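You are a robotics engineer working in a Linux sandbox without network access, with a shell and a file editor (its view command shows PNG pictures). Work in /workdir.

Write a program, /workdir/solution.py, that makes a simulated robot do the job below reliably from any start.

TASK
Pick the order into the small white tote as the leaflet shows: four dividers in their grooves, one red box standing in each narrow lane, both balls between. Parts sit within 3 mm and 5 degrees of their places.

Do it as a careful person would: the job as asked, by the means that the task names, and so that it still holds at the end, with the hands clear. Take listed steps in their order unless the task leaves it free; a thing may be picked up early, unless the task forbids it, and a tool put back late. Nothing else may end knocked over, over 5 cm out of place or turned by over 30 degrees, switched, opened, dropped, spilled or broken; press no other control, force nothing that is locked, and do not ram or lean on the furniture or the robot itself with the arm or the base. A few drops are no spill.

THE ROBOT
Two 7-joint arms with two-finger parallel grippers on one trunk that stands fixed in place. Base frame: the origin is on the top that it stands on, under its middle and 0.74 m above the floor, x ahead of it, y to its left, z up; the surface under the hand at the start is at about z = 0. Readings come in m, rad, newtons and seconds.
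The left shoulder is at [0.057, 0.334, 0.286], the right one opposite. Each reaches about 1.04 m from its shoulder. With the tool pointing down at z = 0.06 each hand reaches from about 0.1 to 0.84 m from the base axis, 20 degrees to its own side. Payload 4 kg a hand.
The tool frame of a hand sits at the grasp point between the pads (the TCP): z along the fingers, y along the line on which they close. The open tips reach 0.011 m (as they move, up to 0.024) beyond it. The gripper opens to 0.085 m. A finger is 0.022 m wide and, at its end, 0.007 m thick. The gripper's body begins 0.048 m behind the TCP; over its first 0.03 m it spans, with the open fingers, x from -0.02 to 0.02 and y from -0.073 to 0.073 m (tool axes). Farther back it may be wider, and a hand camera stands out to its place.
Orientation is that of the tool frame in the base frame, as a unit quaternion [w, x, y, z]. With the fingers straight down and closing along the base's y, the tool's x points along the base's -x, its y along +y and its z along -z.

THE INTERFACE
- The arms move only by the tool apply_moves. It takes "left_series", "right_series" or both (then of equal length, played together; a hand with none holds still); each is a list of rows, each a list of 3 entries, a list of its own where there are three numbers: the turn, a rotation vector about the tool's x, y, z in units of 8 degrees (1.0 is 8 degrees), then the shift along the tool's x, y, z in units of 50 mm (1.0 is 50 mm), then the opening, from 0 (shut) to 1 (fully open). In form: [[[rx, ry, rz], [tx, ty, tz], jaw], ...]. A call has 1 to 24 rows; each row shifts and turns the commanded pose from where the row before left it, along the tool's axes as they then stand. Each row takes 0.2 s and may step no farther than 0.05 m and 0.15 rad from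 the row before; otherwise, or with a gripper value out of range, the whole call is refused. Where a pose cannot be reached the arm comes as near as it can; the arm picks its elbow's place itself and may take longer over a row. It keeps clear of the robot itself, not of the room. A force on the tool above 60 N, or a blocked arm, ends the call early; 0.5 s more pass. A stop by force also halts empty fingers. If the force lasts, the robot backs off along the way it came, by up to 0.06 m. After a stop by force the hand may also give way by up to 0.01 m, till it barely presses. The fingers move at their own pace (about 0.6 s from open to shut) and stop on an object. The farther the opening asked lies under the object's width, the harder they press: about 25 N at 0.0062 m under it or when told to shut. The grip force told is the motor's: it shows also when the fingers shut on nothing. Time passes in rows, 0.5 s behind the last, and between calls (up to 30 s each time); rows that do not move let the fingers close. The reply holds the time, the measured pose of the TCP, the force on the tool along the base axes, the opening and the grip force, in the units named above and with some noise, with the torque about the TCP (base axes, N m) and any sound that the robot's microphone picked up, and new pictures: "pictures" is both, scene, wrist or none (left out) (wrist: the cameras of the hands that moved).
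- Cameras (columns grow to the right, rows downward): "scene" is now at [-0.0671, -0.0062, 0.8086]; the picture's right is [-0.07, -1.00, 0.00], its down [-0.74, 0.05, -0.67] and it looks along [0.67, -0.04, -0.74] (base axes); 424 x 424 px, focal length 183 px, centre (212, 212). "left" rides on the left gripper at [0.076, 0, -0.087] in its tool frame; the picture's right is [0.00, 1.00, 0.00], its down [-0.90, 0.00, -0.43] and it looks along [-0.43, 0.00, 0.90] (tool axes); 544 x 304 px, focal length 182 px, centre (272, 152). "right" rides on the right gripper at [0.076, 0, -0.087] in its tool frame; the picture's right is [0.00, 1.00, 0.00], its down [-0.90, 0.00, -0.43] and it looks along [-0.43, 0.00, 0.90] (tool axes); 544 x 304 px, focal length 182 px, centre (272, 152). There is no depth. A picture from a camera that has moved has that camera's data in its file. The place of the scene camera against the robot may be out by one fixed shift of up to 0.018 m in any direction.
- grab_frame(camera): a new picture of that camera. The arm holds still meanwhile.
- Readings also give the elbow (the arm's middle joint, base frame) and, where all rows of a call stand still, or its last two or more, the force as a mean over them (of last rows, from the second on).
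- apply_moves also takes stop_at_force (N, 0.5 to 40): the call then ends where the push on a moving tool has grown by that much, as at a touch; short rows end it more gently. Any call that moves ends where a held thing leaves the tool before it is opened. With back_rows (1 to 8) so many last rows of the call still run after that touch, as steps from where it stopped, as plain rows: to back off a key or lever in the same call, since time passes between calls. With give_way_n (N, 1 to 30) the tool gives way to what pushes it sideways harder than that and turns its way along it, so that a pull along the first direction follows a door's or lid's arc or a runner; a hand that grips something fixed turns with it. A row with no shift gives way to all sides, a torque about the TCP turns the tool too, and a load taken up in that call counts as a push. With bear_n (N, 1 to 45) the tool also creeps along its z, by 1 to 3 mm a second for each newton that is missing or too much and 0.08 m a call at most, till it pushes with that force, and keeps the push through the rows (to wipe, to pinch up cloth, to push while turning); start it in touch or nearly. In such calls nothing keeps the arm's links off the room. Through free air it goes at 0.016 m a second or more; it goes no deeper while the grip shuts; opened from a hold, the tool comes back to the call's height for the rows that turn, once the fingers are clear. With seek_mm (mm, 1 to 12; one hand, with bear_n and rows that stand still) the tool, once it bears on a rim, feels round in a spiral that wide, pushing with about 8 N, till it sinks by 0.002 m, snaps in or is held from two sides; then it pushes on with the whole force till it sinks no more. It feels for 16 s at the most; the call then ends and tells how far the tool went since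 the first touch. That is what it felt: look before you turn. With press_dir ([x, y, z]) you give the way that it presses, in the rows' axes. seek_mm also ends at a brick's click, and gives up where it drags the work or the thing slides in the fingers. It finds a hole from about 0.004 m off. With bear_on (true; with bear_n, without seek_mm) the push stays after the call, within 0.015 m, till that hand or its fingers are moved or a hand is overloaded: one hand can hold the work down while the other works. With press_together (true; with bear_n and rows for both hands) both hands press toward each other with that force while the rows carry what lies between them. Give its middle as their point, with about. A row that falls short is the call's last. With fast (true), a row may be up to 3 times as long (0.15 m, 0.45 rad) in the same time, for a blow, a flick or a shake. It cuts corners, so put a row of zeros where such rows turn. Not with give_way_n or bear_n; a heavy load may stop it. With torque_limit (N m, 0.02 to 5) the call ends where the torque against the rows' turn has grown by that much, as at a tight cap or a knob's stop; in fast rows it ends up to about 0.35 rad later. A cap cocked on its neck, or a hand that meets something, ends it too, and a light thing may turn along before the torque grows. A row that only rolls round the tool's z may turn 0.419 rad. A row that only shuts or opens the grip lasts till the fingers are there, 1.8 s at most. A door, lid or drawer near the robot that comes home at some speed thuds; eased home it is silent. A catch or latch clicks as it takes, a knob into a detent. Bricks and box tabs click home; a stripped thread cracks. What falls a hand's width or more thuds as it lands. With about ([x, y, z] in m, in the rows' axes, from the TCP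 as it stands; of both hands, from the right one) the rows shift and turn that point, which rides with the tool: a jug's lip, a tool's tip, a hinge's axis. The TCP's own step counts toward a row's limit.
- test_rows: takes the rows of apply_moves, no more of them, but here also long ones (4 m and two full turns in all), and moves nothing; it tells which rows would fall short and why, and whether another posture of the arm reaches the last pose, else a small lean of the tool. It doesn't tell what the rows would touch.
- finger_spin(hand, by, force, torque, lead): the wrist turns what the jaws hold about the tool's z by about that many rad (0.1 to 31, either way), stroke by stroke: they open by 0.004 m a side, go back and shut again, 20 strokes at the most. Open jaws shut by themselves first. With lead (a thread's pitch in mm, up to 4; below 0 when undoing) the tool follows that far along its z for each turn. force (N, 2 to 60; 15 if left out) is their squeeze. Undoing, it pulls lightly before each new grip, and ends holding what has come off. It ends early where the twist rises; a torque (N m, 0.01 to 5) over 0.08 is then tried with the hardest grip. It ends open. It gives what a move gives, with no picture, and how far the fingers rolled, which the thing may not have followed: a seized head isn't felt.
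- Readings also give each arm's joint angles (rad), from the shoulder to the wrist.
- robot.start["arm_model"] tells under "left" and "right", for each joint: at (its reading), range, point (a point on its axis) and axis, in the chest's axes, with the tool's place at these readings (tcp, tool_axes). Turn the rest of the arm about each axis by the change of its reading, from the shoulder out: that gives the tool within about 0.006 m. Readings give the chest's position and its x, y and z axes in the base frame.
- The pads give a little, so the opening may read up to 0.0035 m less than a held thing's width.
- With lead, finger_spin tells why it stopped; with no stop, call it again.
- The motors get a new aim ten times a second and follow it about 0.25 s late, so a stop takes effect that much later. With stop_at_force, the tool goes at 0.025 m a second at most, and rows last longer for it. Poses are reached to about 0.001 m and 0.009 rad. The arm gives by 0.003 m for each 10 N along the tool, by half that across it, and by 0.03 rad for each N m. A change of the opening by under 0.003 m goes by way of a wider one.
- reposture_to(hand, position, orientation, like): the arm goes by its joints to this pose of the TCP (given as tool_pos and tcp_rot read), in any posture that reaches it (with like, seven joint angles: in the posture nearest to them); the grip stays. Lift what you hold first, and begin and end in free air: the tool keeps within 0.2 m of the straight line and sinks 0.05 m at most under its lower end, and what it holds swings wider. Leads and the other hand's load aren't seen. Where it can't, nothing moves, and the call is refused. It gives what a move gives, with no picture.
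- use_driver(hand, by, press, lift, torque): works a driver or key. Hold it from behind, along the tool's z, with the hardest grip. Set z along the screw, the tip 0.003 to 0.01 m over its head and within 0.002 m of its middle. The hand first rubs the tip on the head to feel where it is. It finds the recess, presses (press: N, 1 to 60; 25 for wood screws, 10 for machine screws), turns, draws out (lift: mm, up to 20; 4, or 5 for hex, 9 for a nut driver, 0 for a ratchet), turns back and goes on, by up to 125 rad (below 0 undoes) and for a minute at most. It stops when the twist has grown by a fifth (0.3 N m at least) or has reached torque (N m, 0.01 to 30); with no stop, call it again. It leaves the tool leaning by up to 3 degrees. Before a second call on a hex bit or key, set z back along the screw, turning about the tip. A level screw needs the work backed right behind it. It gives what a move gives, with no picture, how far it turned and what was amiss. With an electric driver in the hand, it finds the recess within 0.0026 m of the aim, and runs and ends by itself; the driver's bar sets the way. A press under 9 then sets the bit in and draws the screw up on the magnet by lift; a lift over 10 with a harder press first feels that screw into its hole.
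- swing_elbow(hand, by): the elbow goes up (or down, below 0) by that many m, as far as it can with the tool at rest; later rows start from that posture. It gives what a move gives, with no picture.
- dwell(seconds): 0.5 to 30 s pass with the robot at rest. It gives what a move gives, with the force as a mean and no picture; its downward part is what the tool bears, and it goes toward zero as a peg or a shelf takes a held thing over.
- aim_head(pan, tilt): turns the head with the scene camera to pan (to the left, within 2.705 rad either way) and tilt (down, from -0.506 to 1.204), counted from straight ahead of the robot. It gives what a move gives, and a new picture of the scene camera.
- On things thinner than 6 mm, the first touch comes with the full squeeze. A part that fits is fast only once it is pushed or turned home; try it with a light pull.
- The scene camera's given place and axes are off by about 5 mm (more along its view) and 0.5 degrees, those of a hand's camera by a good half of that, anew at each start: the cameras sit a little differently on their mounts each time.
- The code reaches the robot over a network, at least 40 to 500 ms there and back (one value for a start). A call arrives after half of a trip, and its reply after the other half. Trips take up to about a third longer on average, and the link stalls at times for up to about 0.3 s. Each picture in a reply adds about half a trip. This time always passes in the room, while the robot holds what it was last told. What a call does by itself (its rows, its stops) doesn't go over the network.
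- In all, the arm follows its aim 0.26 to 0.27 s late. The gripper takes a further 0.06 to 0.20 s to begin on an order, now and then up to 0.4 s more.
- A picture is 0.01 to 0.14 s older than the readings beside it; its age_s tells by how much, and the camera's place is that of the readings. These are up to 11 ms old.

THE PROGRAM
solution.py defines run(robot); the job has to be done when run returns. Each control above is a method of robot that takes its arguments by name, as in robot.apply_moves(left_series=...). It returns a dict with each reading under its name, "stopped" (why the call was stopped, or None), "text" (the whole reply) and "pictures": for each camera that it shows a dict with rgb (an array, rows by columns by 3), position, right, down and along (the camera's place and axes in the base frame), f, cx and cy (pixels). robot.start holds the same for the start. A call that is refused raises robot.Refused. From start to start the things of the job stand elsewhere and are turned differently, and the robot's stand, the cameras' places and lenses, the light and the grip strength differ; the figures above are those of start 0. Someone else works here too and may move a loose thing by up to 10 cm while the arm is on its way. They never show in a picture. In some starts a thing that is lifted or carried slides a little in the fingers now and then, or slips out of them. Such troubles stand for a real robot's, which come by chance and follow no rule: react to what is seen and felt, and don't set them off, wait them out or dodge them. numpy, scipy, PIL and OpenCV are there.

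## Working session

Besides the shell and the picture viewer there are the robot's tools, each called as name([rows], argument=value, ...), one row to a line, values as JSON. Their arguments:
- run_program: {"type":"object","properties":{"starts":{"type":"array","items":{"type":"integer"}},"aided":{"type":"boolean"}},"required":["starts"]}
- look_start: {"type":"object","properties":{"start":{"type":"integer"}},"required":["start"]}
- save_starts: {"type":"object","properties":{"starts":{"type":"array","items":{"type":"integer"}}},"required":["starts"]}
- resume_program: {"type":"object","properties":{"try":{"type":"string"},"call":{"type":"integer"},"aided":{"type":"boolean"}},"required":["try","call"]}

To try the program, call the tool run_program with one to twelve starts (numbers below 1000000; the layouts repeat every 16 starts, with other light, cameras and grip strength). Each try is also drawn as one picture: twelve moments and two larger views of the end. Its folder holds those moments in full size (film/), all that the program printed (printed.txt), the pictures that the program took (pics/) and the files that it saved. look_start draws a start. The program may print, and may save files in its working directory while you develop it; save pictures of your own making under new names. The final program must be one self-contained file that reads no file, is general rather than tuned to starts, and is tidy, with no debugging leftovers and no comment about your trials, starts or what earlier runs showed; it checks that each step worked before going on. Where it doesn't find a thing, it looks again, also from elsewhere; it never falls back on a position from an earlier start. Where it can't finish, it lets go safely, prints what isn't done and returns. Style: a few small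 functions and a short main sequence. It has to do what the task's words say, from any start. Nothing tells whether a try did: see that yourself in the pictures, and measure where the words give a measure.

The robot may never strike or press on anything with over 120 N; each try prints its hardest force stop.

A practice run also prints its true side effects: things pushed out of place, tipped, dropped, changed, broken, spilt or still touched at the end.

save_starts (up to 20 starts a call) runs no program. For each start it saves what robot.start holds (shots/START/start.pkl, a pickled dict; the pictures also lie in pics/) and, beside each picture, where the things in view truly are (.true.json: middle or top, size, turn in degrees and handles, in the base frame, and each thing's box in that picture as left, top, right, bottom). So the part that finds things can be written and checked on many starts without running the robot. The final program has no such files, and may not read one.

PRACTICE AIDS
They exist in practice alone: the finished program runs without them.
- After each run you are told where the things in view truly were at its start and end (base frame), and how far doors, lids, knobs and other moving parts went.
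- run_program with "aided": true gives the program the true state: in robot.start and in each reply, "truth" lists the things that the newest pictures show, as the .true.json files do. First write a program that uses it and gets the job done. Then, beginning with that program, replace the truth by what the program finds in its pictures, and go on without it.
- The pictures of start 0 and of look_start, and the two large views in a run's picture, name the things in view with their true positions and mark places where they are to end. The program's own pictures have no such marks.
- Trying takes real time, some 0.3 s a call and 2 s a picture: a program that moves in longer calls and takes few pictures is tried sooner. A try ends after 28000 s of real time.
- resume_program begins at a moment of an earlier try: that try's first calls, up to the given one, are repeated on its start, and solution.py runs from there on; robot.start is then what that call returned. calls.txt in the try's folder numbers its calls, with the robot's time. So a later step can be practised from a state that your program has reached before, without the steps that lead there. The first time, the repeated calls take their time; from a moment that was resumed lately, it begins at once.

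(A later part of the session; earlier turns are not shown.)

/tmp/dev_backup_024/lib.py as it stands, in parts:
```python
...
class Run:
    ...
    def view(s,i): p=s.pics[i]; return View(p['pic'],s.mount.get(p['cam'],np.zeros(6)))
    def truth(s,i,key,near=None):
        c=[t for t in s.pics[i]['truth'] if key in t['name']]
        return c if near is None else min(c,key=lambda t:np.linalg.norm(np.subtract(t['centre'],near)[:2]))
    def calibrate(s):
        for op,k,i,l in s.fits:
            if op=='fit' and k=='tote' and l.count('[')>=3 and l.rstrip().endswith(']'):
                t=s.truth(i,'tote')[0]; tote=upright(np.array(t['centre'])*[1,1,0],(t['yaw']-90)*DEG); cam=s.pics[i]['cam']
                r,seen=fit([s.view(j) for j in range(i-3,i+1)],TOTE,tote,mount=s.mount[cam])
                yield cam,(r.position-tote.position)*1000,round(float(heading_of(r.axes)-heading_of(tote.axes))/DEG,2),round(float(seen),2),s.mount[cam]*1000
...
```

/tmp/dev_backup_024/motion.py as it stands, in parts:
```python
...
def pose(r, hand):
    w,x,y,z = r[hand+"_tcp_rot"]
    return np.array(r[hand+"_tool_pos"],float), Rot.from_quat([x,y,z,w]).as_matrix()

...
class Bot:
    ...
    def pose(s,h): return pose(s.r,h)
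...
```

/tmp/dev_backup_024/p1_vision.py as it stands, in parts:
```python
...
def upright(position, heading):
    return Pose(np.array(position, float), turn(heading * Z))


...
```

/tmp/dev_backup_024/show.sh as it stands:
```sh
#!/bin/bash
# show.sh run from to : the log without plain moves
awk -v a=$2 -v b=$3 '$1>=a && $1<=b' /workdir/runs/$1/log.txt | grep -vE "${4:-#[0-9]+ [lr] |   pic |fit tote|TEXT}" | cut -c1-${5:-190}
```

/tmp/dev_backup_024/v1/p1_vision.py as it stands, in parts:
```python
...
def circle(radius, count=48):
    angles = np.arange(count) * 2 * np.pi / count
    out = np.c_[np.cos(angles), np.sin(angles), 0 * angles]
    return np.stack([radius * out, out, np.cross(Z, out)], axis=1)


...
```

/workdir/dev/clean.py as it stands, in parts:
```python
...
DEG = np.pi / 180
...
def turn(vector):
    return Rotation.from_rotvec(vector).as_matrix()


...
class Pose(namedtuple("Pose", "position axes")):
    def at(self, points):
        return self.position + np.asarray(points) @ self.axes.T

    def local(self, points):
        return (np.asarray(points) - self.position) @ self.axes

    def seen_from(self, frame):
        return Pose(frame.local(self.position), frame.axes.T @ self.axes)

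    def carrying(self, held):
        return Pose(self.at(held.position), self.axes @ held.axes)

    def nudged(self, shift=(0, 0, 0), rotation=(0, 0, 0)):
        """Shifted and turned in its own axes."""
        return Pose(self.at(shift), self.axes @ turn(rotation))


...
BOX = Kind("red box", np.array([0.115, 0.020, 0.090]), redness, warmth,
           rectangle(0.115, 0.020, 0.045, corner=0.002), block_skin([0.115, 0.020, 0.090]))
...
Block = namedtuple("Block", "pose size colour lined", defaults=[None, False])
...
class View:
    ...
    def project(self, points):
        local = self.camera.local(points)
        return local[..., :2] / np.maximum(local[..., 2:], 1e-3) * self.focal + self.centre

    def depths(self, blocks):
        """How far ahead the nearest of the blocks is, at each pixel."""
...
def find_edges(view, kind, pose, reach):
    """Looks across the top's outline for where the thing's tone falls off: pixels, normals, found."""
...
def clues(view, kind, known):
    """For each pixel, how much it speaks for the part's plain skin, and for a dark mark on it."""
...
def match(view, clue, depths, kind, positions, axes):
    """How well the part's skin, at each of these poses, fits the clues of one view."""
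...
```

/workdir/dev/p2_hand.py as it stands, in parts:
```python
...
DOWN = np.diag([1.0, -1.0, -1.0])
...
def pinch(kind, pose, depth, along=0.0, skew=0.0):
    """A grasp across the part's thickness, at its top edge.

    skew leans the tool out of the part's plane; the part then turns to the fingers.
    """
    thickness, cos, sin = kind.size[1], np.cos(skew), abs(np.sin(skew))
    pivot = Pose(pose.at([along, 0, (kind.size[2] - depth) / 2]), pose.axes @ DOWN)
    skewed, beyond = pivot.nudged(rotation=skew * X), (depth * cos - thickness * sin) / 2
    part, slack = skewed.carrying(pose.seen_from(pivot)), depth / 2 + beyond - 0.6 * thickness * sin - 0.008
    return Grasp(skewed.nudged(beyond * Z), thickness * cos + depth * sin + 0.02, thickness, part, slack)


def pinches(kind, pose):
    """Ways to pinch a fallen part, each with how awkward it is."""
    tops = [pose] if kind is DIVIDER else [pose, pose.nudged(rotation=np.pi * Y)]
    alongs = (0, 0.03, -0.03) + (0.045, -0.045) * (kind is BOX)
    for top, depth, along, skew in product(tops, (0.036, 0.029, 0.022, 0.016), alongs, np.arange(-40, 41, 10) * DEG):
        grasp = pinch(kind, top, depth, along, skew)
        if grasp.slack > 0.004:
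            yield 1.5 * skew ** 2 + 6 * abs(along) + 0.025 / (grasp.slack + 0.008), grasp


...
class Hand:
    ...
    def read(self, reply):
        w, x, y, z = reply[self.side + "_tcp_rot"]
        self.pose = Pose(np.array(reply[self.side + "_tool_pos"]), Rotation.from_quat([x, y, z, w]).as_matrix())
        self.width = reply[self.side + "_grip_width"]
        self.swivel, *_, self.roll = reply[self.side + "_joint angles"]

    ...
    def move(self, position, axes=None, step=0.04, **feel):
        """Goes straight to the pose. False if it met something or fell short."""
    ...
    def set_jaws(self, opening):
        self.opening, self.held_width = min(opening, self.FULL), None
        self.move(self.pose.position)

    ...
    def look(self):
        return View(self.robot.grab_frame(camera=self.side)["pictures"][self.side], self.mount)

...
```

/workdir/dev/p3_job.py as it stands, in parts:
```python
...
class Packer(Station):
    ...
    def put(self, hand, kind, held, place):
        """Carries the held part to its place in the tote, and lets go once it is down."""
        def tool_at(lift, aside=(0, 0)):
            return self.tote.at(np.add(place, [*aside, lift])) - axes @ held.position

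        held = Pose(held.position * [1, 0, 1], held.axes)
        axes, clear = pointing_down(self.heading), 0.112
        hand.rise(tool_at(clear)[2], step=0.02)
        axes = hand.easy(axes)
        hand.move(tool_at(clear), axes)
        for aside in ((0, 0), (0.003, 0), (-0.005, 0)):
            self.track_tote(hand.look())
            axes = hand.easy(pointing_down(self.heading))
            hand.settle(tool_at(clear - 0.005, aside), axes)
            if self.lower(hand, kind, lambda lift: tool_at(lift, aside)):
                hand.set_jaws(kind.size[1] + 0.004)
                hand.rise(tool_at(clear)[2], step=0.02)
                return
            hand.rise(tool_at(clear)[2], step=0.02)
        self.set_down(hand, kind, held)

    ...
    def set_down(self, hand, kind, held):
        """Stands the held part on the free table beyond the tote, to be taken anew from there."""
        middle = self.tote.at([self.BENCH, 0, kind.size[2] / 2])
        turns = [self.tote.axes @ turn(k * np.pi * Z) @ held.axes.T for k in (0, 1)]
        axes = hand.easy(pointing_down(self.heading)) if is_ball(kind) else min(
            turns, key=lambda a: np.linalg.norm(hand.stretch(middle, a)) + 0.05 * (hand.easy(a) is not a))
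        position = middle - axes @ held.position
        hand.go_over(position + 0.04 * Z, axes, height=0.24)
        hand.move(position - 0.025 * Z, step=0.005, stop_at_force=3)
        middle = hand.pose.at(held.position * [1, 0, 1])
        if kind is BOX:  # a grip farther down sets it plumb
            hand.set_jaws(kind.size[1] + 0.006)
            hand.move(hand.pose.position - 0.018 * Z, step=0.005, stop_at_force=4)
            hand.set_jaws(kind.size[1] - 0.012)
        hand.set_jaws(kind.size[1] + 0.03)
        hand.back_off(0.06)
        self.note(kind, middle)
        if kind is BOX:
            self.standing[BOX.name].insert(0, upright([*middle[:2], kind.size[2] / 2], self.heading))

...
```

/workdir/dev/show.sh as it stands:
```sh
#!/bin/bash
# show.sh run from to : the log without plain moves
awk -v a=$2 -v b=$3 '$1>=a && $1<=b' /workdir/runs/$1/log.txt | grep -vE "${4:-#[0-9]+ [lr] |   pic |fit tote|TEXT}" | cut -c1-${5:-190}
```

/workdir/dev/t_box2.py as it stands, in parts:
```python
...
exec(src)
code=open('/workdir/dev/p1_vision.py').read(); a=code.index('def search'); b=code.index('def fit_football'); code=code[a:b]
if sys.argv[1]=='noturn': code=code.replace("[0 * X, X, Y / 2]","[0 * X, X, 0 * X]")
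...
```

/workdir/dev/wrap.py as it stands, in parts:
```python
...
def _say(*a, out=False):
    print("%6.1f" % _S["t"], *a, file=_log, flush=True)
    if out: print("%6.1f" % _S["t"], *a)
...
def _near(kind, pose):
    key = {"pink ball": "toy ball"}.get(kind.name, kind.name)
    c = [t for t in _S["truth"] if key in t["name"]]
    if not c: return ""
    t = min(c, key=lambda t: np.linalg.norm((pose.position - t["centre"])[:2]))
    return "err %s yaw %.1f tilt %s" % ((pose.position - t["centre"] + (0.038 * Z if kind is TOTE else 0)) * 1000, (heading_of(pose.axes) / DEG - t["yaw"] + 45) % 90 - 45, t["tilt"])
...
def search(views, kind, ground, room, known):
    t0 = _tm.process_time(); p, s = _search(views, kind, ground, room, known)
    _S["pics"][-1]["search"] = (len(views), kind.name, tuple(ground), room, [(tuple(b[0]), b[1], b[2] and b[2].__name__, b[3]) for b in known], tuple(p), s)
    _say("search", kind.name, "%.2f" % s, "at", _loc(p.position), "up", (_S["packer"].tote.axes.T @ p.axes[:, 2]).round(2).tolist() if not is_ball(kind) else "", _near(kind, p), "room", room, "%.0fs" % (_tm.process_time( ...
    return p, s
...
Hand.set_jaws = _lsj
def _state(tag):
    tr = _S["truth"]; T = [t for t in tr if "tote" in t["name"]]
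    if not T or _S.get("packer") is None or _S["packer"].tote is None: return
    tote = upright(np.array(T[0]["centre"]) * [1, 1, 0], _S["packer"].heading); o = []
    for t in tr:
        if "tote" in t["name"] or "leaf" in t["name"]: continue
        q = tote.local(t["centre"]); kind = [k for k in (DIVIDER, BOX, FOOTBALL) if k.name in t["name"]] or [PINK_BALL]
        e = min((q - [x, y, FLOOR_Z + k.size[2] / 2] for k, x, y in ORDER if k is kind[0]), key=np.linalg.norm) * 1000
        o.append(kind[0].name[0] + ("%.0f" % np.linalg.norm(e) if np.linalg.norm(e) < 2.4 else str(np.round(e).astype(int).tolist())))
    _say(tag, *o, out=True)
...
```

```bash
cd /workdir/dev && cat > t_cock.py <<'E'
exec(open('/workdir/dev/lib.py').read())
def cocked(view, tool, held):
    tips = 0.02 * Z
    turns = turn(np.outer(np.arange(-30, 31) * DEG, X))
    positions, axes = tips + turns @ (held.position - tips), turns @ held.axes
    sc = match(view, clues(view, BOX, []), view.depths([]), BOX, tool.at(positions), tool.axes @ axes)
    return np.arange(-30,31)[sc.argmax()], sc
def tool_of(p):
    s=p['state']; c=p['cam']; w,x,y,z=s[c+'_tcp_rot']; return Pose(np.array(s[c+'_tool_pos']),Rotation.from_quat([x,y,z,w]).as_matrix())
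ims=[]
for name in sys.argv[1:]:
    r=Run(name); list(r.calibrate())
    for i,p in enumerate(r.pics):
        if p['cam']=='scene' or not p['state']: continue
        w=p['state'][p['cam']+'_grip_width']
        if not 0.018<w<0.0235: continue
        tool=tool_of(p); t=r.truth(i,'red box',tool.position); h=tool.local(t['centre'])
        if abs(h[1])>.03 or h[2]>.1: continue
        held=Pose(np.array([h[0],0,0.02+np.hypot(h[1],h[2]-.02)]),DOWN)
        a,sc=cocked(r.view(i),tool,held)
        print(name,p['t'],'w %.1f'%(w*1000),'tilt',t['tilt'],'true %.0f'%(-np.arctan2(h[1],h[2]-.02)/DEG),'found',a,'%.2f'%sc.max(),h*1000)
E
python t_cock.py 023_start38 023_start43 023_start47 024_start54 024_start41 024_start50 023_start40 2>&1 | cut -c1-120
```

```text
Traceback (most recent call last):
  File "/workdir/dev/t_cock.py", line 19, in <module>
    held=Pose(np.array([h[0],0,0.02+np.hypot(h[1],h[2]-.02)]),DOWN)
                                                              ^^^^
NameError: name 'DOWN' is not defined
```

```bash
cd /workdir/dev && sed -i '1a DOWN=np.diag([1.,-1,-1])' t_cock.py && python t_cock.py 023_start38 023_start43 023_start47 024_start54 024_start41 024_start50 023_start40 2>&1 | cut -c1-120
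```

```text
023_start38 77.5 w 19.8 tilt 89 true 0 found -7 0.79 [ 0.5 -0.1 49.3]
023_start38 113.6 w 19.5 tilt 90 true 0 found -8 0.97 [ 0.6 -0.2 49.5]
023_start38 214.1 w 19.7 tilt 90 true 0 found -7 0.85 [ 1.9 -0.1 50. ]
023_start38 531.5 w 21.3 tilt 70 true 19 found 19 0.37 [-43.2 -13.7  59.8]
023_start43 92.1 w 19.9 tilt 90 true -1 found 7 0.76 [ 0.7  0.4 50.2]
023_start43 137.7 w 19.6 tilt 90 true 0 found 6 0.84 [ 0.9 -0.1 48.9]
023_start43 243.7 w 19.5 tilt 91 true -1 found 6 0.77 [ 0.   0.5 49.7]
023_start43 329.7 w 21.9 tilt 70 true 19 found 20 0.44 [  0.5 -13.3  57.8]
023_start43 333.6 w 23.4 tilt 74 true 17 found 16 0.44 [ 0.9 -9.6 51.2]
023_start47 159.4 w 19.6 tilt 89 true 1 found -5 0.77 [-1.7 -0.3 49.4]
023_start47 191.3 w 19.5 tilt 89 true 2 found 22 1.03 [-1.1 -0.9 50.4]
023_start47 276.1 w 19.3 tilt 89 true 1 found -5 0.72 [-1.  -0.7 49.9]
023_start47 427.0 w 20.3 tilt 98 true 8 found 4 0.28 [-48.6  -5.3  57.7]
023_start47 431.3 w 19.4 tilt 90 true 0 found -4 0.31 [-48.8  -0.   41.9]
023_start47 449.6 w 19.4 tilt 91 true 1 found 20 1.02 [-2.4 -0.7 49.9]
024_start54 77.4 w 19.6 tilt 91 true -3 found 5 0.79 [ 0.3  1.5 49.4]
024_start54 112.1 w 19.5 tilt 90 true -1 found 6 0.83 [-0.   0.3 49.1]
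024_start54 164.8 w 19.6 tilt 91 true -1 found 5 0.84 [-0.1  0.4 50.2]
024_start54 529.0 w 21.2 tilt 77 true -14 found -6 0.23 [-49.7   7.8  51.9]
024_start54 533.5 w 19.5 tilt 91 true 1 found 4 0.33 [-53.5  -0.3  45.1]
024_start54 554.6 w 19.4 tilt 89 true -1 found 6 0.95 [-2.7  0.3 50. ]
024_start41 244.5 w 19.9 tilt 89 true -0 found -4 0.63 [-1.1  0.1 58.4]
024_start41 294.4 w 19.6 tilt 89 true 0 found 15 0.90 [ 0.9 -0.1 48. ]
024_start41 356.9 w 21.8 tilt 73 true 17 found -4 0.65 [ -0.9 -11.8  58.7]
024_start41 562.2 w 19.3 tilt 88 true 1 found 22 1.03 [ 1.3 -0.9 55.1]
024_start50 98.4 w 19.5 tilt 89 true 0 found -7 0.82 [-0.7 -0.2 49.9]
024_start50 145.4 w 19.3 tilt 90 true 1 found 15 1.03 [-1.6 -0.4 49. ]
024_start50 194.1 w 19.7 tilt 89 true 2 found -7 0.83 [-0.5 -0.9 49.6]
024_start50 459.7 w 19.9 tilt 87 true 4 found 3 0.34 [-46.5  -2.2  55.4]
024_start50 464.3 w 19.8 tilt 90 true -0 found -4 0.32 [-45.9   0.1  39.8]
024_start50 492.8 w 19.6 tilt 89 true 1 found 15 0.89 [-0.8 -0.5 49.4]
023_start40 96.3 w 19.6 tilt 91 true -1 found 2 0.75 [-1.1  0.4 49.7]
023_start40 213.4 w 19.9 tilt 91 true -0 found 5 0.89 [-1.   0.2 48.2]
023_start40 257.1 w 19.7 tilt 91 true -1 found 5 0.88 [-0.6  0.6 49.2]
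023_start40 347.1 w 19.6 tilt 90 true 1 found 6 0.34 [44.7 -0.6 48.9]
023_start40 351.3 w 19.3 tilt 90 true 2 found -8 0.36 [44.4 -0.4 33.5]
023_start40 379.0 w 19.4 tilt 89 true -2 found 4 0.74 [-1.3  0.9 49.6]
```

```bash
cd /workdir/dev && python - <<'E'
s=open('t_cock.py').read()
a=s.index('def cocked'); b=s.index('def tool_of')
s=s[:a]+'''def cocked(view, tool, held):
    tips = Pose(0.02 * Z, np.eye(3))
    A=np.arange(-24, 25, 2)
    ways = [tips.nudged(rotation=a * DEG * X).carrying(held.seen_from(tips)) for a in A]
    clue = clues(view, BOX, [])[..., 0]
    sc = np.array([clue[np.isfinite(view.depths([Block(tool.carrying(way), BOX.size)]))].sum() for way in ways])
    return A[sc.argmax()], sc
'''+s[b:]
open('t_cock.py','w').write(s)
E
time python t_cock.py 023_start38 023_start43 023_start47 024_start54 024_start41 024_start50 023_start40 2>&1 | cut -c1-120
```

```text
023_start38 77.5 w 19.8 tilt 89 true 0 found 4 3636.90 [ 0.5 -0.1 49.3]
023_start38 113.6 w 19.5 tilt 90 true 0 found 22 4180.60 [ 0.6 -0.2 49.5]
023_start38 214.1 w 19.7 tilt 90 true 0 found 4 3847.80 [ 1.9 -0.1 50. ]
023_start38 531.5 w 21.3 tilt 70 true 19 found 18 3106.90 [-43.2 -13.7  59.8]
023_start43 92.1 w 19.9 tilt 90 true -1 found -4 3999.40 [ 0.7  0.4 50.2]
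023_start43 137.7 w 19.6 tilt 90 true 0 found 24 4496.30 [ 0.9 -0.1 48.9]
023_start43 243.7 w 19.5 tilt 91 true -1 found -2 4071.00 [ 0.   0.5 49.7]
023_start43 329.7 w 21.9 tilt 70 true 19 found 20 5772.60 [  0.5 -13.3  57.8]
023_start43 333.6 w 23.4 tilt 74 true 17 found 16 5552.20 [ 0.9 -9.6 51.2]
023_start47 159.4 w 19.6 tilt 89 true 1 found 2 3845.40 [-1.7 -0.3 49.4]
023_start47 191.3 w 19.5 tilt 89 true 2 found 22 4036.50 [-1.1 -0.9 50.4]
023_start47 276.1 w 19.3 tilt 89 true 1 found 2 3698.90 [-1.  -0.7 49.9]
023_start47 427.0 w 20.3 tilt 98 true 8 found 6 3174.60 [-48.6  -5.3  57.7]
023_start47 431.3 w 19.4 tilt 90 true 0 found 0 3353.90 [-48.8  -0.   41.9]
023_start47 449.6 w 19.4 tilt 91 true 1 found 22 4163.90 [-2.4 -0.7 49.9]
024_start54 77.4 w 19.6 tilt 91 true -3 found -2 3873.60 [ 0.3  1.5 49.4]
024_start54 112.1 w 19.5 tilt 90 true -1 found -6 4322.40 [-0.   0.3 49.1]
024_start54 164.8 w 19.6 tilt 91 true -1 found -2 3744.70 [-0.1  0.4 50.2]
024_start54 529.0 w 21.2 tilt 77 true -14 found -8 2656.30 [-49.7   7.8  51.9]
024_start54 533.5 w 19.5 tilt 91 true 1 found 0 3263.80 [-53.5  -0.3  45.1]
024_start54 554.6 w 19.4 tilt 89 true -1 found -6 4063.10 [-2.7  0.3 50. ]
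024_start41 244.5 w 19.9 tilt 89 true -0 found 6 3367.10 [-1.1  0.1 58.4]
024_start41 294.4 w 19.6 tilt 89 true 0 found 22 4385.30 [ 0.9 -0.1 48. ]
024_start41 356.9 w 21.8 tilt 73 true 17 found 16 3322.60 [ -0.9 -11.8  58.7]
024_start41 562.2 w 19.3 tilt 88 true 1 found 24 4343.60 [ 1.3 -0.9 55.1]
024_start50 98.4 w 19.5 tilt 89 true 0 found 6 4505.00 [-0.7 -0.2 49.9]
024_start50 145.4 w 19.3 tilt 90 true 1 found 20 5191.50 [-1.6 -0.4 49. ]
024_start50 194.1 w 19.7 tilt 89 true 2 found 6 4329.80 [-0.5 -0.9 49.6]
024_start50 459.7 w 19.9 tilt 87 true 4 found 2 3795.80 [-46.5  -2.2  55.4]
024_start50 464.3 w 19.8 tilt 90 true -0 found 0 4474.50 [-45.9   0.1  39.8]
024_start50 492.8 w 19.6 tilt 89 true 1 found 22 4268.50 [-0.8 -0.5 49.4]
023_start40 96.3 w 19.6 tilt 91 true -1 found -6 4119.50 [-1.1  0.4 49.7]
023_start40 213.4 w 19.9 tilt 91 true -0 found -6 4566.90 [-1.   0.2 48.2]
023_start40 257.1 w 19.7 tilt 91 true -1 found -6 4302.50 [-0.6  0.6 49.2]
023_start40 347.1 w 19.6 tilt 90 true 1 found -6 7101.80 [44.7 -0.6 48.9]
023_start40 351.3 w 19.3 tilt 90 true 2 found -2 9223.50 [44.4 -0.4 33.5]
023_start40 379.0 w 19.4 tilt 89 true -2 found -6 3976.80 [-1.3  0.9 49.6]
real	0m58.517s
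user	0m51.061s
sys	0m7.627s
```

```bash
cd /workdir/dev && python - <<'E'
p=open('p1_vision.py').read()
p+='''

def fit_hanging_box(view, tool, held):
    """A box that was caught askew stays so: its pose in the tool's axes, from laying its outline on the picture."""
    tips, clue = upright(0.02 * Z, 0), clues(view, BOX, [])[..., 0]
    ways = [tips.nudged(rotation=angle * DEG * X).carrying(held.seen_from(tips)) for angle in range(-24, 25, 2)]
    return max(ways, key=lambda way: clue[np.isfinite(view.depths([Block(tool.carrying(way), BOX.size)]))].sum())
'''
open('p1_vision.py','w').write(p)
p=open('p2_hand.py').read()
p=p.replace("depth / 2 + beyond - 0.6 * thickness * sin - 0.008","depth / 2 + beyond - 0.008")
p=p.replace("        if grasp.slack > 0.004:\n","        if grasp.slack > 0.002:\n")
open('p2_hand.py','w').write(p)
p=open('p3_job.py').read()
a=p.index("        hand.move(position - 0.025 * Z, step=0.005, stop_at_force=3)\n"); b=p.index("        hand.set_jaws(kind.size[1] + 0.03)")
p=p[:a]+'''        if kind is BOX:
            seen = fit_hanging_box(hand.look(), hand.pose, held)
            axes, held = axes @ held.axes @ seen.axes.T, seen
            position = middle - axes @ held.position
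            hand.move(position + 0.04 * Z, axes)
        hand.move(position - 0.025 * Z, step=0.005, stop_at_force=3)
        middle = hand.pose.at(held.position)
'''+p[b:]
p=p.replace('''        middle = self.tote.at([self.BENCH, 0, kind.size[2] / 2])
        turns''','''        middle, held = self.tote.at([self.BENCH, 0, kind.size[2] / 2]), Pose(held.position * [1, 0, 1], held.axes)
        turns''')
p=p.replace('''        held = Pose(held.position * [1, 0, 1], held.axes)
        axes, clear''','''        if kind is BOX and hand.width > BOX.size[1] + 0.0005:  # it hangs askew
            return self.set_down(hand, kind, held)
        held = Pose(held.position * [1, 0, 1], held.axes)
        axes, clear''')
open('p3_job.py','w').write(p)
w=open('wrap.py').read()
w=w.replace('''def _state(tag):''','''_fh = fit_hanging_box
def fit_hanging_box(view, tool, held):
    r = _fh(view, tool, held); a = Rotation.from_matrix(r.axes @ held.axes.T).as_rotvec()[0] / DEG
    _say("hang %.0f" % a, _near(BOX, tool.carrying(r))); _S["ev"].append("hang%.0f" % a); return r
def _state(tag):''')
open('wrap.py','w').write(w)
E
grep -n "def set_down" -A24 p3_job.py; ./mode.sh "[(4,8)]" 8 "(0.13,0.3)" "[]"; sed -n 1,3p /tmp/inj.py >/dev/null
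```

```text
225:    def set_down(self, hand, kind, held):
226-        """Stands the held part on the free table beyond the tote, to be taken anew from there."""
227-        middle, held = self.tote.at([self.BENCH, 0, kind.size[2] / 2]), Pose(held.position * [1, 0, 1], held.axes)
228-        turns = [self.tote.axes @ turn(k * np.pi * Z) @ held.axes.T for k in (0, 1)]
229-        axes = hand.easy(pointing_down(self.heading)) if is_ball(kind) else min(
230-            turns, key=lambda a: np.linalg.norm(hand.stretch(middle, a)) + 0.05 * (hand.easy(a) is not a))
231-        position = middle - axes @ held.position
232-        hand.go_over(position + 0.04 * Z, axes, height=0.24)
233-        if kind is BOX:
234-            seen = fit_hanging_box(hand.look(), hand.pose, held)
235-            axes, held = axes @ held.axes @ seen.axes.T, seen
236-            position = middle - axes @ held.position
237-            hand.move(position + 0.04 * Z, axes)
238-        hand.move(position - 0.025 * Z, step=0.005, stop_at_force=3)
239-        middle = hand.pose.at(held.position)
240-        hand.set_jaws(kind.size[1] + 0.03)
241-        hand.back_off(0.06)
242-        self.note(kind, middle)
243-        if kind is BOX:
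244-            self.standing[BOX.name].insert(0, upright([*middle[:2], kind.size[2] / 2], self.heading))
245-
246-    def hand_over(self, giver, held):
247-        """The other hand takes the divider by its top edge: that hand, and the divider's pose in it."""
248-        taker, lean = self.other(giver), 40 * DEG
249-        upward = np.array([0, taker.sign * np.sin(lean), np.cos(lean)])
1002 clean.py
```

run_program(starts=[38,41,43,49,51,52,53,55], aided=true)

```text
start 38: the program ran to its end; ended at 660 s after 410 calls; force stops 0; side effects: none; picture: runs/025_start38/film.png
truly, at the start (base frame, m): short divider middle [0.53, 0.402, 0.036], turned 45.0 degrees; short divider middle [0.559, 0.432, 0.036], turned 45.0 degrees; short divider middle [0.594, 0.466, 0.036], turned 45.0 degrees; short divider middle [0.623, 0.495, 0.036], turned 45.0 degrees; small red box middle [0.143, -0.034, 0.05], turned 135.0 degrees; small red box middle [0.182, 0.005, 0.05], turned 135.0 degrees; small red box middle [0.221, 0.044, 0.05], turned 135.0 degrees; small red box middle [0.26, 0.083, 0.05], turned 135.0 degrees; toy football middle [0.647, 0.3, 0.029], turned 55.0 degrees; toy ball middle [0.711, 0.364, 0.029], turned 55.0 degrees; small order tote middle [0.407, 0.23, 0.038], turned 45.0 degrees; leaflet middle [0.246, 0.54, 0.133], turned 42.0 degrees
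truly, at the end (base frame, m): short divider middle [0.457, 0.278, 0.036], turned 44.0 degrees; short divider middle [0.356, 0.181, 0.036], turned 44.0 degrees; short divider middle [0.432, 0.253, 0.036], turned 44.0 degrees; short divider middle [0.381, 0.206, 0.036], turned 44.0 degrees; small red box middle [0.368, 0.193, 0.05], turned 134.0 degrees; small red box middle [0.344, 0.17, 0.05], turned 134.0 degrees; small red box middle [0.444, 0.266, 0.05], turned 134.0 degrees; small red box middle [0.469, 0.29, 0.05], turned 134.0 degrees; toy football middle [0.647, 0.3, 0.029], turned 55.0 degrees; toy ball middle [0.711, 0.364, 0.029], turned 55.0 degrees; leaflet middle [0.246, 0.54, 0.133], turned 42.0 degrees; small order tote middle [0.406, 0.23, 0.038], turned 44.0 degrees
 653.5 EV D D D D R R tool SLIP(put) DROP-160 SLIP(put) R fallen bench hang-6 R elbow 0.48
 657.0 END d1 d0 d2 d0 r1 r1 r1 r1 f[88, 222, -1] p[145, 312, -1]

start 41: the program ran to its end; ended at 642 s after 334 calls; force stops 0; side effects: none; picture: runs/025_start41/film.png
truly, at the start (base frame, m): short divider middle [0.44, 0.309, 0.036], turned 90.0 degrees; short divider middle [0.44, 0.351, 0.036], turned 90.0 degrees; short divider middle [0.44, 0.399, 0.036], turned 90.0 degrees; short divider middle [0.44, 0.441, 0.036], turned 90.0 degrees; small red box middle [0.475, -0.273, 0.05], turned 180.0 degrees; small red box middle [0.475, -0.218, 0.05], turned 180.0 degrees; small red box middle [0.475, -0.163, 0.05], turned 180.0 degrees; small red box middle [0.475, -0.108, 0.05], turned 180.0 degrees; toy football middle [0.595, 0.32, 0.029], turned 100.0 degrees; toy ball middle [0.595, 0.41, 0.029], turned 100.0 degrees; leaflet middle [0.215,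 -0.021, 0.133], turned 108.0 degrees; small order tote middle [0.475, 0.1, 0.038], turned 90.0 degrees
truly, at the end (base frame, m): short divider middle [0.475, 0.168, 0.036], turned 90.0 degrees; short divider middle [0.476, 0.028, 0.036], turned 90.0 degrees; short divider middle [0.475, 0.133, 0.036], turned 90.0 degrees; short divider middle [0.475, 0.063, 0.036], turned 90.0 degrees; small red box middle [0.474, 0.011, 0.05], turned 180.0 degrees; small red box middle [0.475, 0.045, 0.05], turned 180.0 degrees; small red box middle [0.474, 0.152, 0.05], turned 180.0 degrees; small red box middle [0.475, 0.185, 0.05], turned 180.0 degrees; toy football middle [0.595, 0.32, 0.029], turned 100.0 degrees; toy ball middle [0.595, 0.41, 0.029], turned 100.0 degrees
 634.1 EV D D D D DROP-163 SLIP(put) R R R SLIP(put) tool R elbow 0.52
 638.4 END d0 d1 d0 d0 r1 r1 r2 r1 f[90, 222, -1] p[148, 312, -1]

start 43: the program ran to its end; ended at 447 s after 312 calls; force stops 0; side effects: none; picture: runs/025_start43/film.png
truly, at the start (base frame, m): short divider middle [0.44, 0.209, 0.036], turned 90.0 degrees; short divider middle [0.44, 0.251, 0.036], turned 90.0 degrees; short divider middle [0.44, 0.299, 0.036], turned 90.0 degrees; short divider middle [0.44, 0.341, 0.036], turned 90.0 degrees; small red box middle [0.475, -0.372, 0.05], turned -180.0 degrees; small red box middle [0.475, -0.317, 0.05], turned -180.0 degrees; small red box middle [0.475, -0.262, 0.05], turned -180.0 degrees; small red box middle [0.475, -0.207, 0.05], turned -180.0 degrees; toy football middle [0.595, 0.22, 0.029], turned 100.0 degrees; toy ball middle [0.595, 0.31, 0.029], turned 100.0 degrees; small order tote middle [0.475, 0.0, 0.038], turned 90.0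 degrees; leaflet middle [0.212, 0.048, 0.133], turned 85.0 degrees
truly, at the end (base frame, m): short divider middle [0.474, 0.069, 0.036], turned 90.0 degrees; short divider middle [0.475, -0.071, 0.036], turned 90.0 degrees; short divider middle [0.475, 0.034, 0.036], turned 90.0 degrees; short divider middle [0.475, -0.036, 0.036], turned 90.0 degrees; small red box middle [0.475, -0.087, 0.05], turned -179.0 degrees; small red box middle [0.474, -0.053, 0.05], turned -178.0 degrees; small red box middle [0.475, 0.052, 0.05], turned -180.0 degrees; small red box middle [0.475, 0.087, 0.05], turned -179.0 degrees; toy football middle [0.595, 0.22, 0.029], turned 100.0 degrees; toy ball middle [0.595, 0.31, 0.029], turned 100.0 degrees
 438.5 EV D D D D R R DROP-149 SLIP(put) R R elbow 0.55
 443.3 END d1 d0 d0 d0 r2 r1 r1 r1 f[92, 220, -1] p[150, 310, -1]

start 49: the program ran to its end; ended at 1875 s after 982 calls; force stops 0; side effects: none; picture: runs/025_start49/film.png
truly, at the start (base frame, m): short divider middle [0.44, 0.309, 0.036], turned 90.0 degrees; short divider middle [0.44, 0.351, 0.036], turned 90.0 degrees; short divider middle [0.44, 0.399, 0.036], turned 90.0 degrees; short divider middle [0.44, 0.441, 0.036], turned 90.0 degrees; small red box middle [0.475, -0.273, 0.05], turned 180.0 degrees; small red box middle [0.475, -0.218, 0.05], turned 180.0 degrees; small red box middle [0.475, -0.163, 0.05], turned 180.0 degrees; small red box middle [0.475, -0.108, 0.05], turned 180.0 degrees; toy football middle [0.595, 0.32, 0.029], turned 100.0 degrees; toy ball middle [0.595, 0.41, 0.029], turned 100.0 degrees; leaflet middle [0.197, -0.021, 0.133], turned 100.0 degrees; small order tote middle [0.475, 0.1, 0.038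], turned 90.0 degrees
truly, at the end (base frame, m): short divider middle [0.473, 0.17, 0.036], turned 90.0 degrees; short divider middle [0.475, 0.03, 0.036], turned 90.0 degrees; short divider middle [0.473, 0.135, 0.036], turned 90.0 degrees; short divider middle [0.473, 0.065, 0.036], turned 90.0 degrees; small red box middle [0.472, -0.228, 0.034], turned 175.0 degrees; small red box middle [0.473, 0.152, 0.05], turned -180.0 degrees; small red box middle [0.473, 0.188, 0.05], turned -179.0 degrees; small red box middle [0.686, 0.064, 0.058], turned -1.0 degrees; toy football middle [0.595, 0.32, 0.029], turned 100.0 degrees; toy ball middle [0.595, 0.41, 0.029], turned 100.0 degrees
1866.4 EV D D D D tool SLIP(put) R R DROP-271 SLIP(put) fallen shift fallen bench reach hang0 reach reach fallen shift fallen shift fallen shift fallen shift fallen shift fallen shift fallen shift FAILED(me to sit at its place) fallen shift fallen shift fallen shift fallen shift fallen shift fallen shift fallen shift fallen shift fallen shift fallen shift FAILED(me to sit at its place) elbow 0.40
1871.0 END d1 d1 d1 d1 r[-4, -240, -16] r1 r1 r[212, 15, 8] f[93, 219, -1] p[152, 309, -1]

start 51: the program ran to its end; ended at 599 s after 388 calls; force stops 0; side effects: none; picture: runs/025_start51/film.png
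truly, at the start (base frame, m): short divider middle [0.39, 0.259, 0.036], turned 90.0 degrees; short divider middle [0.39, 0.301, 0.036], turned 90.0 degrees; short divider middle [0.39, 0.349, 0.036], turned 90.0 degrees; short divider middle [0.39, 0.391, 0.036], turned 90.0 degrees; small red box middle [0.425, -0.323, 0.05], turned 180.0 degrees; small red box middle [0.425, -0.268, 0.05], turned 180.0 degrees; small red box middle [0.425, -0.213, 0.05], turned 180.0 degrees; small red box middle [0.425, -0.158, 0.05], turned 180.0 degrees; toy football middle [0.545, 0.27, 0.029], turned 100.0 degrees; toy ball middle [0.545, 0.36, 0.029], turned 100.0 degrees; leaflet middle [0.195, -0.017, 0.133], turned 81.0 degrees; small order tote middle [0.425, 0.05, 0.038], turned 90.0 degrees
truly, at the end (base frame, m): short divider middle [0.426, 0.119, 0.036], turned 90.0 degrees; short divider middle [0.425, -0.021, 0.036], turned 90.0 degrees; short divider middle [0.425, 0.084, 0.036], turned 90.0 degrees; short divider middle [0.426, 0.014, 0.036], turned 90.0 degrees; small red box middle [0.424, -0.003, 0.05], turned -180.0 degrees; small red box middle [0.425, -0.039, 0.05], turned 180.0 degrees; small red box middle [0.425, 0.102, 0.05], turned -180.0 degrees; small red box middle [0.426, 0.136, 0.05], turned -180.0 degrees; toy football middle [0.545, 0.27, 0.029], turned 100.0 degrees; toy ball middle [0.545, 0.36, 0.029], turned 100.0 degrees
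 590.8 EV D D D D R R DROP-236 SLIP(put) R fallen shift fallen bench hang2 R elbow 0.45
 595.4 END d1 d0 d0 d1 r1 r1 r1 r1 f[90, 221, -1] p[148, 311, -1]

start 52: the program ran to its end; ended at 497 s after 326 calls; force stops 0; side effects: none; picture: runs/025_start52/film.png
truly, at the start (base frame, m): short divider middle [0.44, 0.209, 0.036], turned 90.0 degrees; short divider middle [0.44, 0.251, 0.036], turned 90.0 degrees; short divider middle [0.44, 0.299, 0.036], turned 90.0 degrees; short divider middle [0.44, 0.341, 0.036], turned 90.0 degrees; small red box middle [0.475, -0.372, 0.05], turned -180.0 degrees; small red box middle [0.475, -0.317, 0.05], turned -180.0 degrees; small red box middle [0.475, -0.262, 0.05], turned -180.0 degrees; small red box middle [0.475, -0.207, 0.05], turned -180.0 degrees; toy football middle [0.595, 0.22, 0.029], turned 100.0 degrees; toy ball middle [0.595, 0.31, 0.029], turned 100.0 degrees; small order tote middle [0.475, 0.0, 0.038], turned 90.0 degrees; leaflet middle [0.21, -0.05, 0.133], turned 93.0 degrees
truly, at the end (base frame, m): short divider middle [0.476, 0.072, 0.036], turned 90.0 degrees; short divider middle [0.474, -0.069, 0.036], turned 90.0 degrees; short divider middle [0.476, 0.036, 0.036], turned 90.0 degrees; short divider middle [0.475, -0.033, 0.036], turned 90.0 degrees; small red box middle [0.476, -0.086, 0.05], turned -180.0 degrees; small red box middle [0.475, -0.052, 0.05], turned 180.0 degrees; small red box middle [0.475, 0.053, 0.05], turned 180.0 degrees; small red box middle [0.475, 0.09, 0.05], turned 180.0 degrees; toy football middle [0.595, 0.22, 0.029], turned 100.0 degrees; toy ball middle [0.595, 0.31, 0.029], turned 100.0 degrees
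 487.5 EV D D D D R R R DROP-208 SLIP(put) R elbow 0.54
 492.5 END d1 d1 d1 d1 r2 r1 r1 r2 f[90, 220, -1] p[147, 310, -1]

start 53: the program ran to its end; ended at 753 s after 439 calls; force stops 0; side effects: none; picture: runs/025_start53/film.png
truly, at the start (base frame, m): short divider middle [0.44, 0.259, 0.036], turned 90.0 degrees; short divider middle [0.44, 0.301, 0.036], turned 90.0 degrees; short divider middle [0.44, 0.349, 0.036], turned 90.0 degrees; short divider middle [0.44, 0.391, 0.036], turned 90.0 degrees; small red box middle [0.475, -0.322, 0.05], turned -180.0 degrees; small red box middle [0.475, -0.267, 0.05], turned -180.0 degrees; small red box middle [0.475, -0.212, 0.05], turned -180.0 degrees; small red box middle [0.475, -0.157, 0.05], turned -180.0 degrees; toy football middle [0.595, 0.27, 0.029], turned 100.0 degrees; toy ball middle [0.595, 0.36, 0.029], turned 100.0 degrees; leaflet middle [0.204, -0.017, 0.133], turned 79.0 degrees; small order tote middle [0.475, 0.05, 0.038], turned 90.0 degrees
truly, at the end (base frame, m): short divider middle [0.476, 0.121, 0.036], turned 91.0 degrees; short divider middle [0.477, -0.019, 0.036], turned 90.0 degrees; short divider middle [0.476, 0.085, 0.036], turned 91.0 degrees; short divider middle [0.477, 0.016, 0.036], turned 90.0 degrees; small red box middle [0.479, -0.038, 0.05], turned -180.0 degrees; small red box middle [0.476, -0.001, 0.05], turned -179.0 degrees; small red box middle [0.476, 0.103, 0.05], turned -179.0 degrees; small red box middle [0.475, 0.139, 0.05], turned -179.0 degrees; toy football middle [0.595, 0.27, 0.029], turned 100.0 degrees; toy ball middle [0.595, 0.36, 0.029], turned 100.0 degrees
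 744.1 EV D D D D off[5, 0, 0] nudge off[-4, -1, 0] nudge R R R DROP-254 SLIP(put) fallen shift fallen bench reach hang2 reach reach R elbow 0.36
 748.9 END d1 d0 d1 d1 r[2, -2, 0] r1 r1 r1 f[92, 218, -1] p[151, 308, -1]

start 55: the program ran to its end; ended at 849 s after 531 calls; force stops 0; side effects: none; picture: runs/025_start55/film.png
truly, at the start (base frame, m): short divider middle [0.44, 0.309, 0.036], turned 90.0 degrees; short divider middle [0.44, 0.351, 0.036], turned 90.0 degrees; short divider middle [0.44, 0.399, 0.036], turned 90.0 degrees; short divider middle [0.44, 0.441, 0.036], turned 90.0 degrees; small red box middle [0.475, -0.272, 0.05], turned -180.0 degrees; small red box middle [0.475, -0.217, 0.05], turned -180.0 degrees; small red box middle [0.475, -0.162, 0.05], turned -180.0 degrees; small red box middle [0.475, -0.107, 0.05], turned -180.0 degrees; toy football middle [0.595, 0.32, 0.029], turned 100.0 degrees; toy ball middle [0.595, 0.41, 0.029], turned 100.0 degrees; leaflet middle [0.22, -0.01, 0.133], turned 87.0 degrees; small order tote middle [0.475, 0.1, 0.038], turned 90.0 degrees
truly, at the end (base frame, m): short divider middle [0.474, 0.168, 0.036], turned 90.0 degrees; short divider middle [0.475, 0.028, 0.036], turned 90.0 degrees; short divider middle [0.475, 0.133, 0.036], turned 90.0 degrees; short divider middle [0.473, 0.063, 0.036], turned 90.0 degrees; small red box middle [0.474, 0.044, 0.05], turned -180.0 degrees; small red box middle [0.474, 0.151, 0.05], turned -180.0 degrees; small red box middle [0.473, 0.187, 0.05], turned 180.0 degrees; small red box middle [0.474, 0.011, 0.05], turned -180.0 degrees; toy football middle [0.595, 0.32, 0.029], turned 100.0 degrees; toy ball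 middle [0.595, 0.41, 0.029], turned 100.0 degrees
 840.9 EV D D D tool SLIP(put) tool fallen over D tool SLIP(put) R R R fallen shift fallen bench DROP-159 SLIP(set_down) R elbow 0.47
 845.4 END d0 d1 d1 d1 r2 r1 r2 r1 f[92, 222, -1] p[150, 312, -1]
```

```bash
cd /workdir; dev/show.sh 025_start49 400 1000 | grep -vE "spot|> choose|> fetch" | cut -c1-170 | head -50
```

```text
 422.3 fit red box [473.3 151.7  50. ] 0.35 seen 0.81 moved [ 0.9 -0.4  0. ] err [ 0.3 -0.3 -0. ] yaw 0.4 tilt 90
 422.3 > sits #256 red box
 422.3 > pack #256 red box -0.0525
 431.5 fit red box [ 474.2 -272.8   50. ] 179.88 seen 1.00 moved [-0.5  2.1  0. ] err [-0.8  0.2 -0. ] yaw -0.1 tilt 90
 431.5 > take #261
 445.4 > put #271 right red box
 447.4 DROP -0.27184266154098335
 450.8 SLIP
 461.5 fit red box [477.6  47.3  50. ] 1.15 seen 0.43 moved [3.5 0.1 0. ] err [   4.6 -104.7   -0. ] yaw 1.2 tilt 90
 473.6 search red box 0.01 at [-7.4 82.1 70.4] up [0.89, -0.06, -0.46] err [-6.9 -6.4 20.4] yaw 37.0 tilt 90 room (0.045, 0.1, 0.095) 8s
 516.3 search red box 0.41 at [  -2.6 -203.3   91.9] up [-0.59, -0.55, -0.59] err [  2.4 -36.8  65.9] yaw 14.3 tilt 160 room (0.14, 0.15, 0.03) 8s
 537.4 search red box 0.90 at [  -5.1 -167.1   26.7] up [-0.05, 0.95, -0.3] err [-0.4 -0.6  0.7] yaw -0.1 tilt 160 room (0.06, 0.06, 0.03) 9s
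 552.0    grasp None
 552.0 > shift_box #321 right
 595.0 search red box 0.77 at [  24.5 -170.6   20.7] up [0.02, 0.98, -0.18] err [-2.8 -1.9 -5.3] yaw -1.3 tilt 158 room (0.14, 0.15, 0.03) 9s
 614.6 search red box 0.91 at [  24.8 -169.2   25.8] up [-0.02, -0.95, 0.32] err [-2.4 -0.5 -0.2] yaw -0.7 tilt 158 room (0.06, 0.06, 0.03) 8s
 614.6    grasp (array([  69.4, -188.6,   27.5]), [0.03, 0.66, -0.75], np.float64(0.055), np.float64(0.02), 'part at', array([-45. ,  -0. ,  16.4]))
 614.6 > take #357
 640.9 > set_down #367 right red box
 648.7 hang 0 err [-2.1 -0.6  1.4] yaw -0.0 tilt 91
 654.4    HELD [(array([135. , -27.2, 119. ]), 91, -180.0)]
 667.5 fit red box [603.1  71.   45. ] 7.32 seen 0.15 moved [-3.3 -2.   0. ] err [-82.9   7.  -13. ] yaw -32.7 tilt 90
 700.8 search red box 0.22 at [214.6 -37.9  64.2] up [-1.0, 0.04, -0.0] err [ 2.7 -1.2  6.2] yaw 27.2 tilt 90 room (0.14, 0.15, 0.03) 8s
 720.4 search red box 0.38 at [212.8 -35.9  58.4] up [1.0, -0.04, 0.01] err [0.8 0.8 0.4] yaw -1.8 tilt 90 room (0.06, 0.06, 0.03) 8s
 720.4    grasp None
 720.4 > shift_box #412 left
 774.4 search red box 0.44 at [212.6 -37.6  61.3] up [-1.0, 0.02, -0.01] err [ 0.7 -1.   3.3] yaw 13.8 tilt 90 room (0.14, 0.15, 0.03) 8s
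 793.0 search red box 0.41 at [212.1 -36.2  58.2] up [1.0, -0.03, 0.01] err [0.2 0.5 0.2] yaw 36.9 tilt 90 room (0.06, 0.06, 0.03) 8s
 793.0    grasp None
 793.0 > shift_box #447 left
 847.4 search red box 0.43 at [212.8 -37.1  61.6] up [-1.0, 0.01, -0.02] err [ 0.9 -0.4  3.6] yaw -7.6 tilt 90 room (0.14, 0.15, 0.03) 6s
 863.7 search red box 0.39 at [212.7 -35.7  58.1] up [1.0, -0.03, 0.01] err [0.8 0.9 0.1] yaw 23.5 tilt 90 room (0.06, 0.06, 0.03) 7s
 863.7    grasp None
 863.7 > shift_box #482 left
 913.2 search red box 0.43 at [212.7 -37.3  60.4] up [1.0, -0.03, 0.01] err [ 0.8 -0.6  2.4] yaw -16.4 tilt 90 room (0.14, 0.15, 0.03) 8s
 931.3 search red box 0.38 at [212.4 -35.8  59.4] up [-1.0, 0.04, -0.02] err [0.5 0.8 1.4] yaw -20.8 tilt 90 room (0.06, 0.06, 0.03) 8s
 931.3    grasp None
 931.3 > shift_box #517 left
 981.9 search red box 0.43 at [212.6 -37.3  61.4] up [1.0, -0.02, 0.01] err [ 0.7 -0.7  3.4] yaw -42.4 tilt 90 room (0.14, 0.15, 0.03) 8s
```

```bash
cd /workdir && dev/show.sh 025_start53 0 800 "#[0-9]+ [lr] |   pic |TEXT|spot|> take|> pack" | grep -B2 -A0 "sits.*box" | grep -v "^--" | cut -c1-140
```

```text
 325.6 fit tote [475.8  50.    0. ] 0.67 seen 0.81 moved [ 0.3 -1.1  0. ] err [-0.2 -1.   0. ] yaw 0.7 tilt 0
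 325.6 fit red box [479.8 137.8  50. ] 1.21 seen 0.94 moved [ 5.2 -0.8  0. ] err [ 3.8 -1.2 -0. ] yaw 0.2 tilt 90
 325.6 > sits #202 red box
 346.6 fit tote [476.2  50.    0. ] 0.61 seen 0.82 moved [ 0.3 -0.   0. ] err [ 0.2 -1.   0. ] yaw 0.6 tilt 0
 346.6 fit red box [471.7 136.4  50. ] 0.74 seen 0.65 moved [-3.1 -1.1  0. ] err [-0.3 -0.6 -0. ] yaw -0.3 tilt 90
 346.6 > sits #218 red box
 364.2 fit tote [476.   50.1   0. ] 0.63 seen 0.85 moved [-0.1  0.   0. ] err [ 0.  -0.9  0. ] yaw 0.6 tilt 0
 364.2 fit red box [475.1 137.7  50. ] 0.71 seen 0.81 moved [-0.1  0.2  0. ] err [ 0.1 -1.3 -0. ] yaw -0.3 tilt 90
 364.2 > sits #232 red box
 411.6 fit tote [475.8  49.8   0. ] 0.66 seen 0.79 moved [ 0.3 -1.1  0. ] err [-0.2 -1.2  0. ] yaw 0.7 tilt 0
 411.6 fit red box [475.5 102.5  50. ] 1.05 seen 0.71 moved [ 0.5 -1.   0. ] err [-0.5 -0.5 -0. ] yaw 0.1 tilt 90
 411.6 > sits #259 red box
 458.5 fit tote [475.   50.9   0. ] 0.56 seen 0.70 moved [-0.3 -0.3  0. ] err [-1.  -0.1  0. ] yaw 0.6 tilt 0
 458.5 fit red box [474.3  -0.3  50. ] 1.18 seen 0.84 moved [-1.5  1.   0. ] err [-1.7  0.7 -0. ] yaw 0.2 tilt 90
 458.5 > sits #290 red box
 738.0 fit tote [475.1  50.6   0. ] 0.61 seen 0.65 moved [-0.6  0.4  0. ] err [-0.9 -0.4  0. ] yaw 0.6 tilt 0
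 738.0 fit red box [477.8 -37.3  50. ] 0.63 seen 0.91 moved [ 1.2 -0.   0. ] err [-1.2  0.7 -0. ] yaw 0.6 tilt 90
 738.0 > sits #433 red box
```

```bash
cd /workdir/dev && cat > t_edge.py <<'E'
exec(open('/workdir/dev/lib.py').read())
def overlay(view,kind,pose,k=4,pad=14,reach=3):
    px=view.project(pose.at(kind.top[:,0])); e,n,f=find_edges(view,kind,pose,reach)
    lo=np.maximum(px.min(0)-pad-[12,0],0).astype(int); hi=np.minimum(px.max(0)+pad+[12,0],view.rgb.shape[1::-1]).astype(int)
    im=cv2.resize((255*view.rgb[lo[1]:hi[1],lo[0]:hi[0]]).astype(np.uint8),None,fx=k,fy=k,interpolation=cv2.INTER_CUBIC)
    for p,q,ok in zip(px,e,f):
        cv2.circle(im,tuple(((p-lo+.5)*k).astype(int).tolist()),1,(0,255,0),-1)
        if ok: cv2.circle(im,tuple(((q-lo+.5)*k).astype(int).tolist()),1,(0,0,255),-1)
    return im
ims=[]
for a in sys.argv[1:]:
    name,t=a.split('@'); r=Run(name); list(r.calibrate())
    op,k,i,l=min([f for f in r.fits if f[1]=='red box' and f[0]=='fit'],key=lambda f:abs(float(f[3].split()[0])-float(t)))
    m=re.search(r'\[(.*?)\] (\S+) seen',l); pose=upright(np.array(m[1].split(),float)/1000,float(m[2])*DEG)
    tr=r.truth(i,'red box',pose.position)
    ims+=[overlay(r.view(i),BOX,pose),overlay(r.view(i),BOX,upright(tr['centre'],tr['yaw']*DEG))]
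h=max(i.shape[0] for i in ims)
cv2.imwrite('/tmp/s.png',np.hstack([np.pad(i,((0,h-i.shape[0]),(0,4),(0,0))) for i in ims])[...,::-1])
E
python t_edge.py 025_start53@325.6 025_start53@458.5
```

```text
(no output)
```

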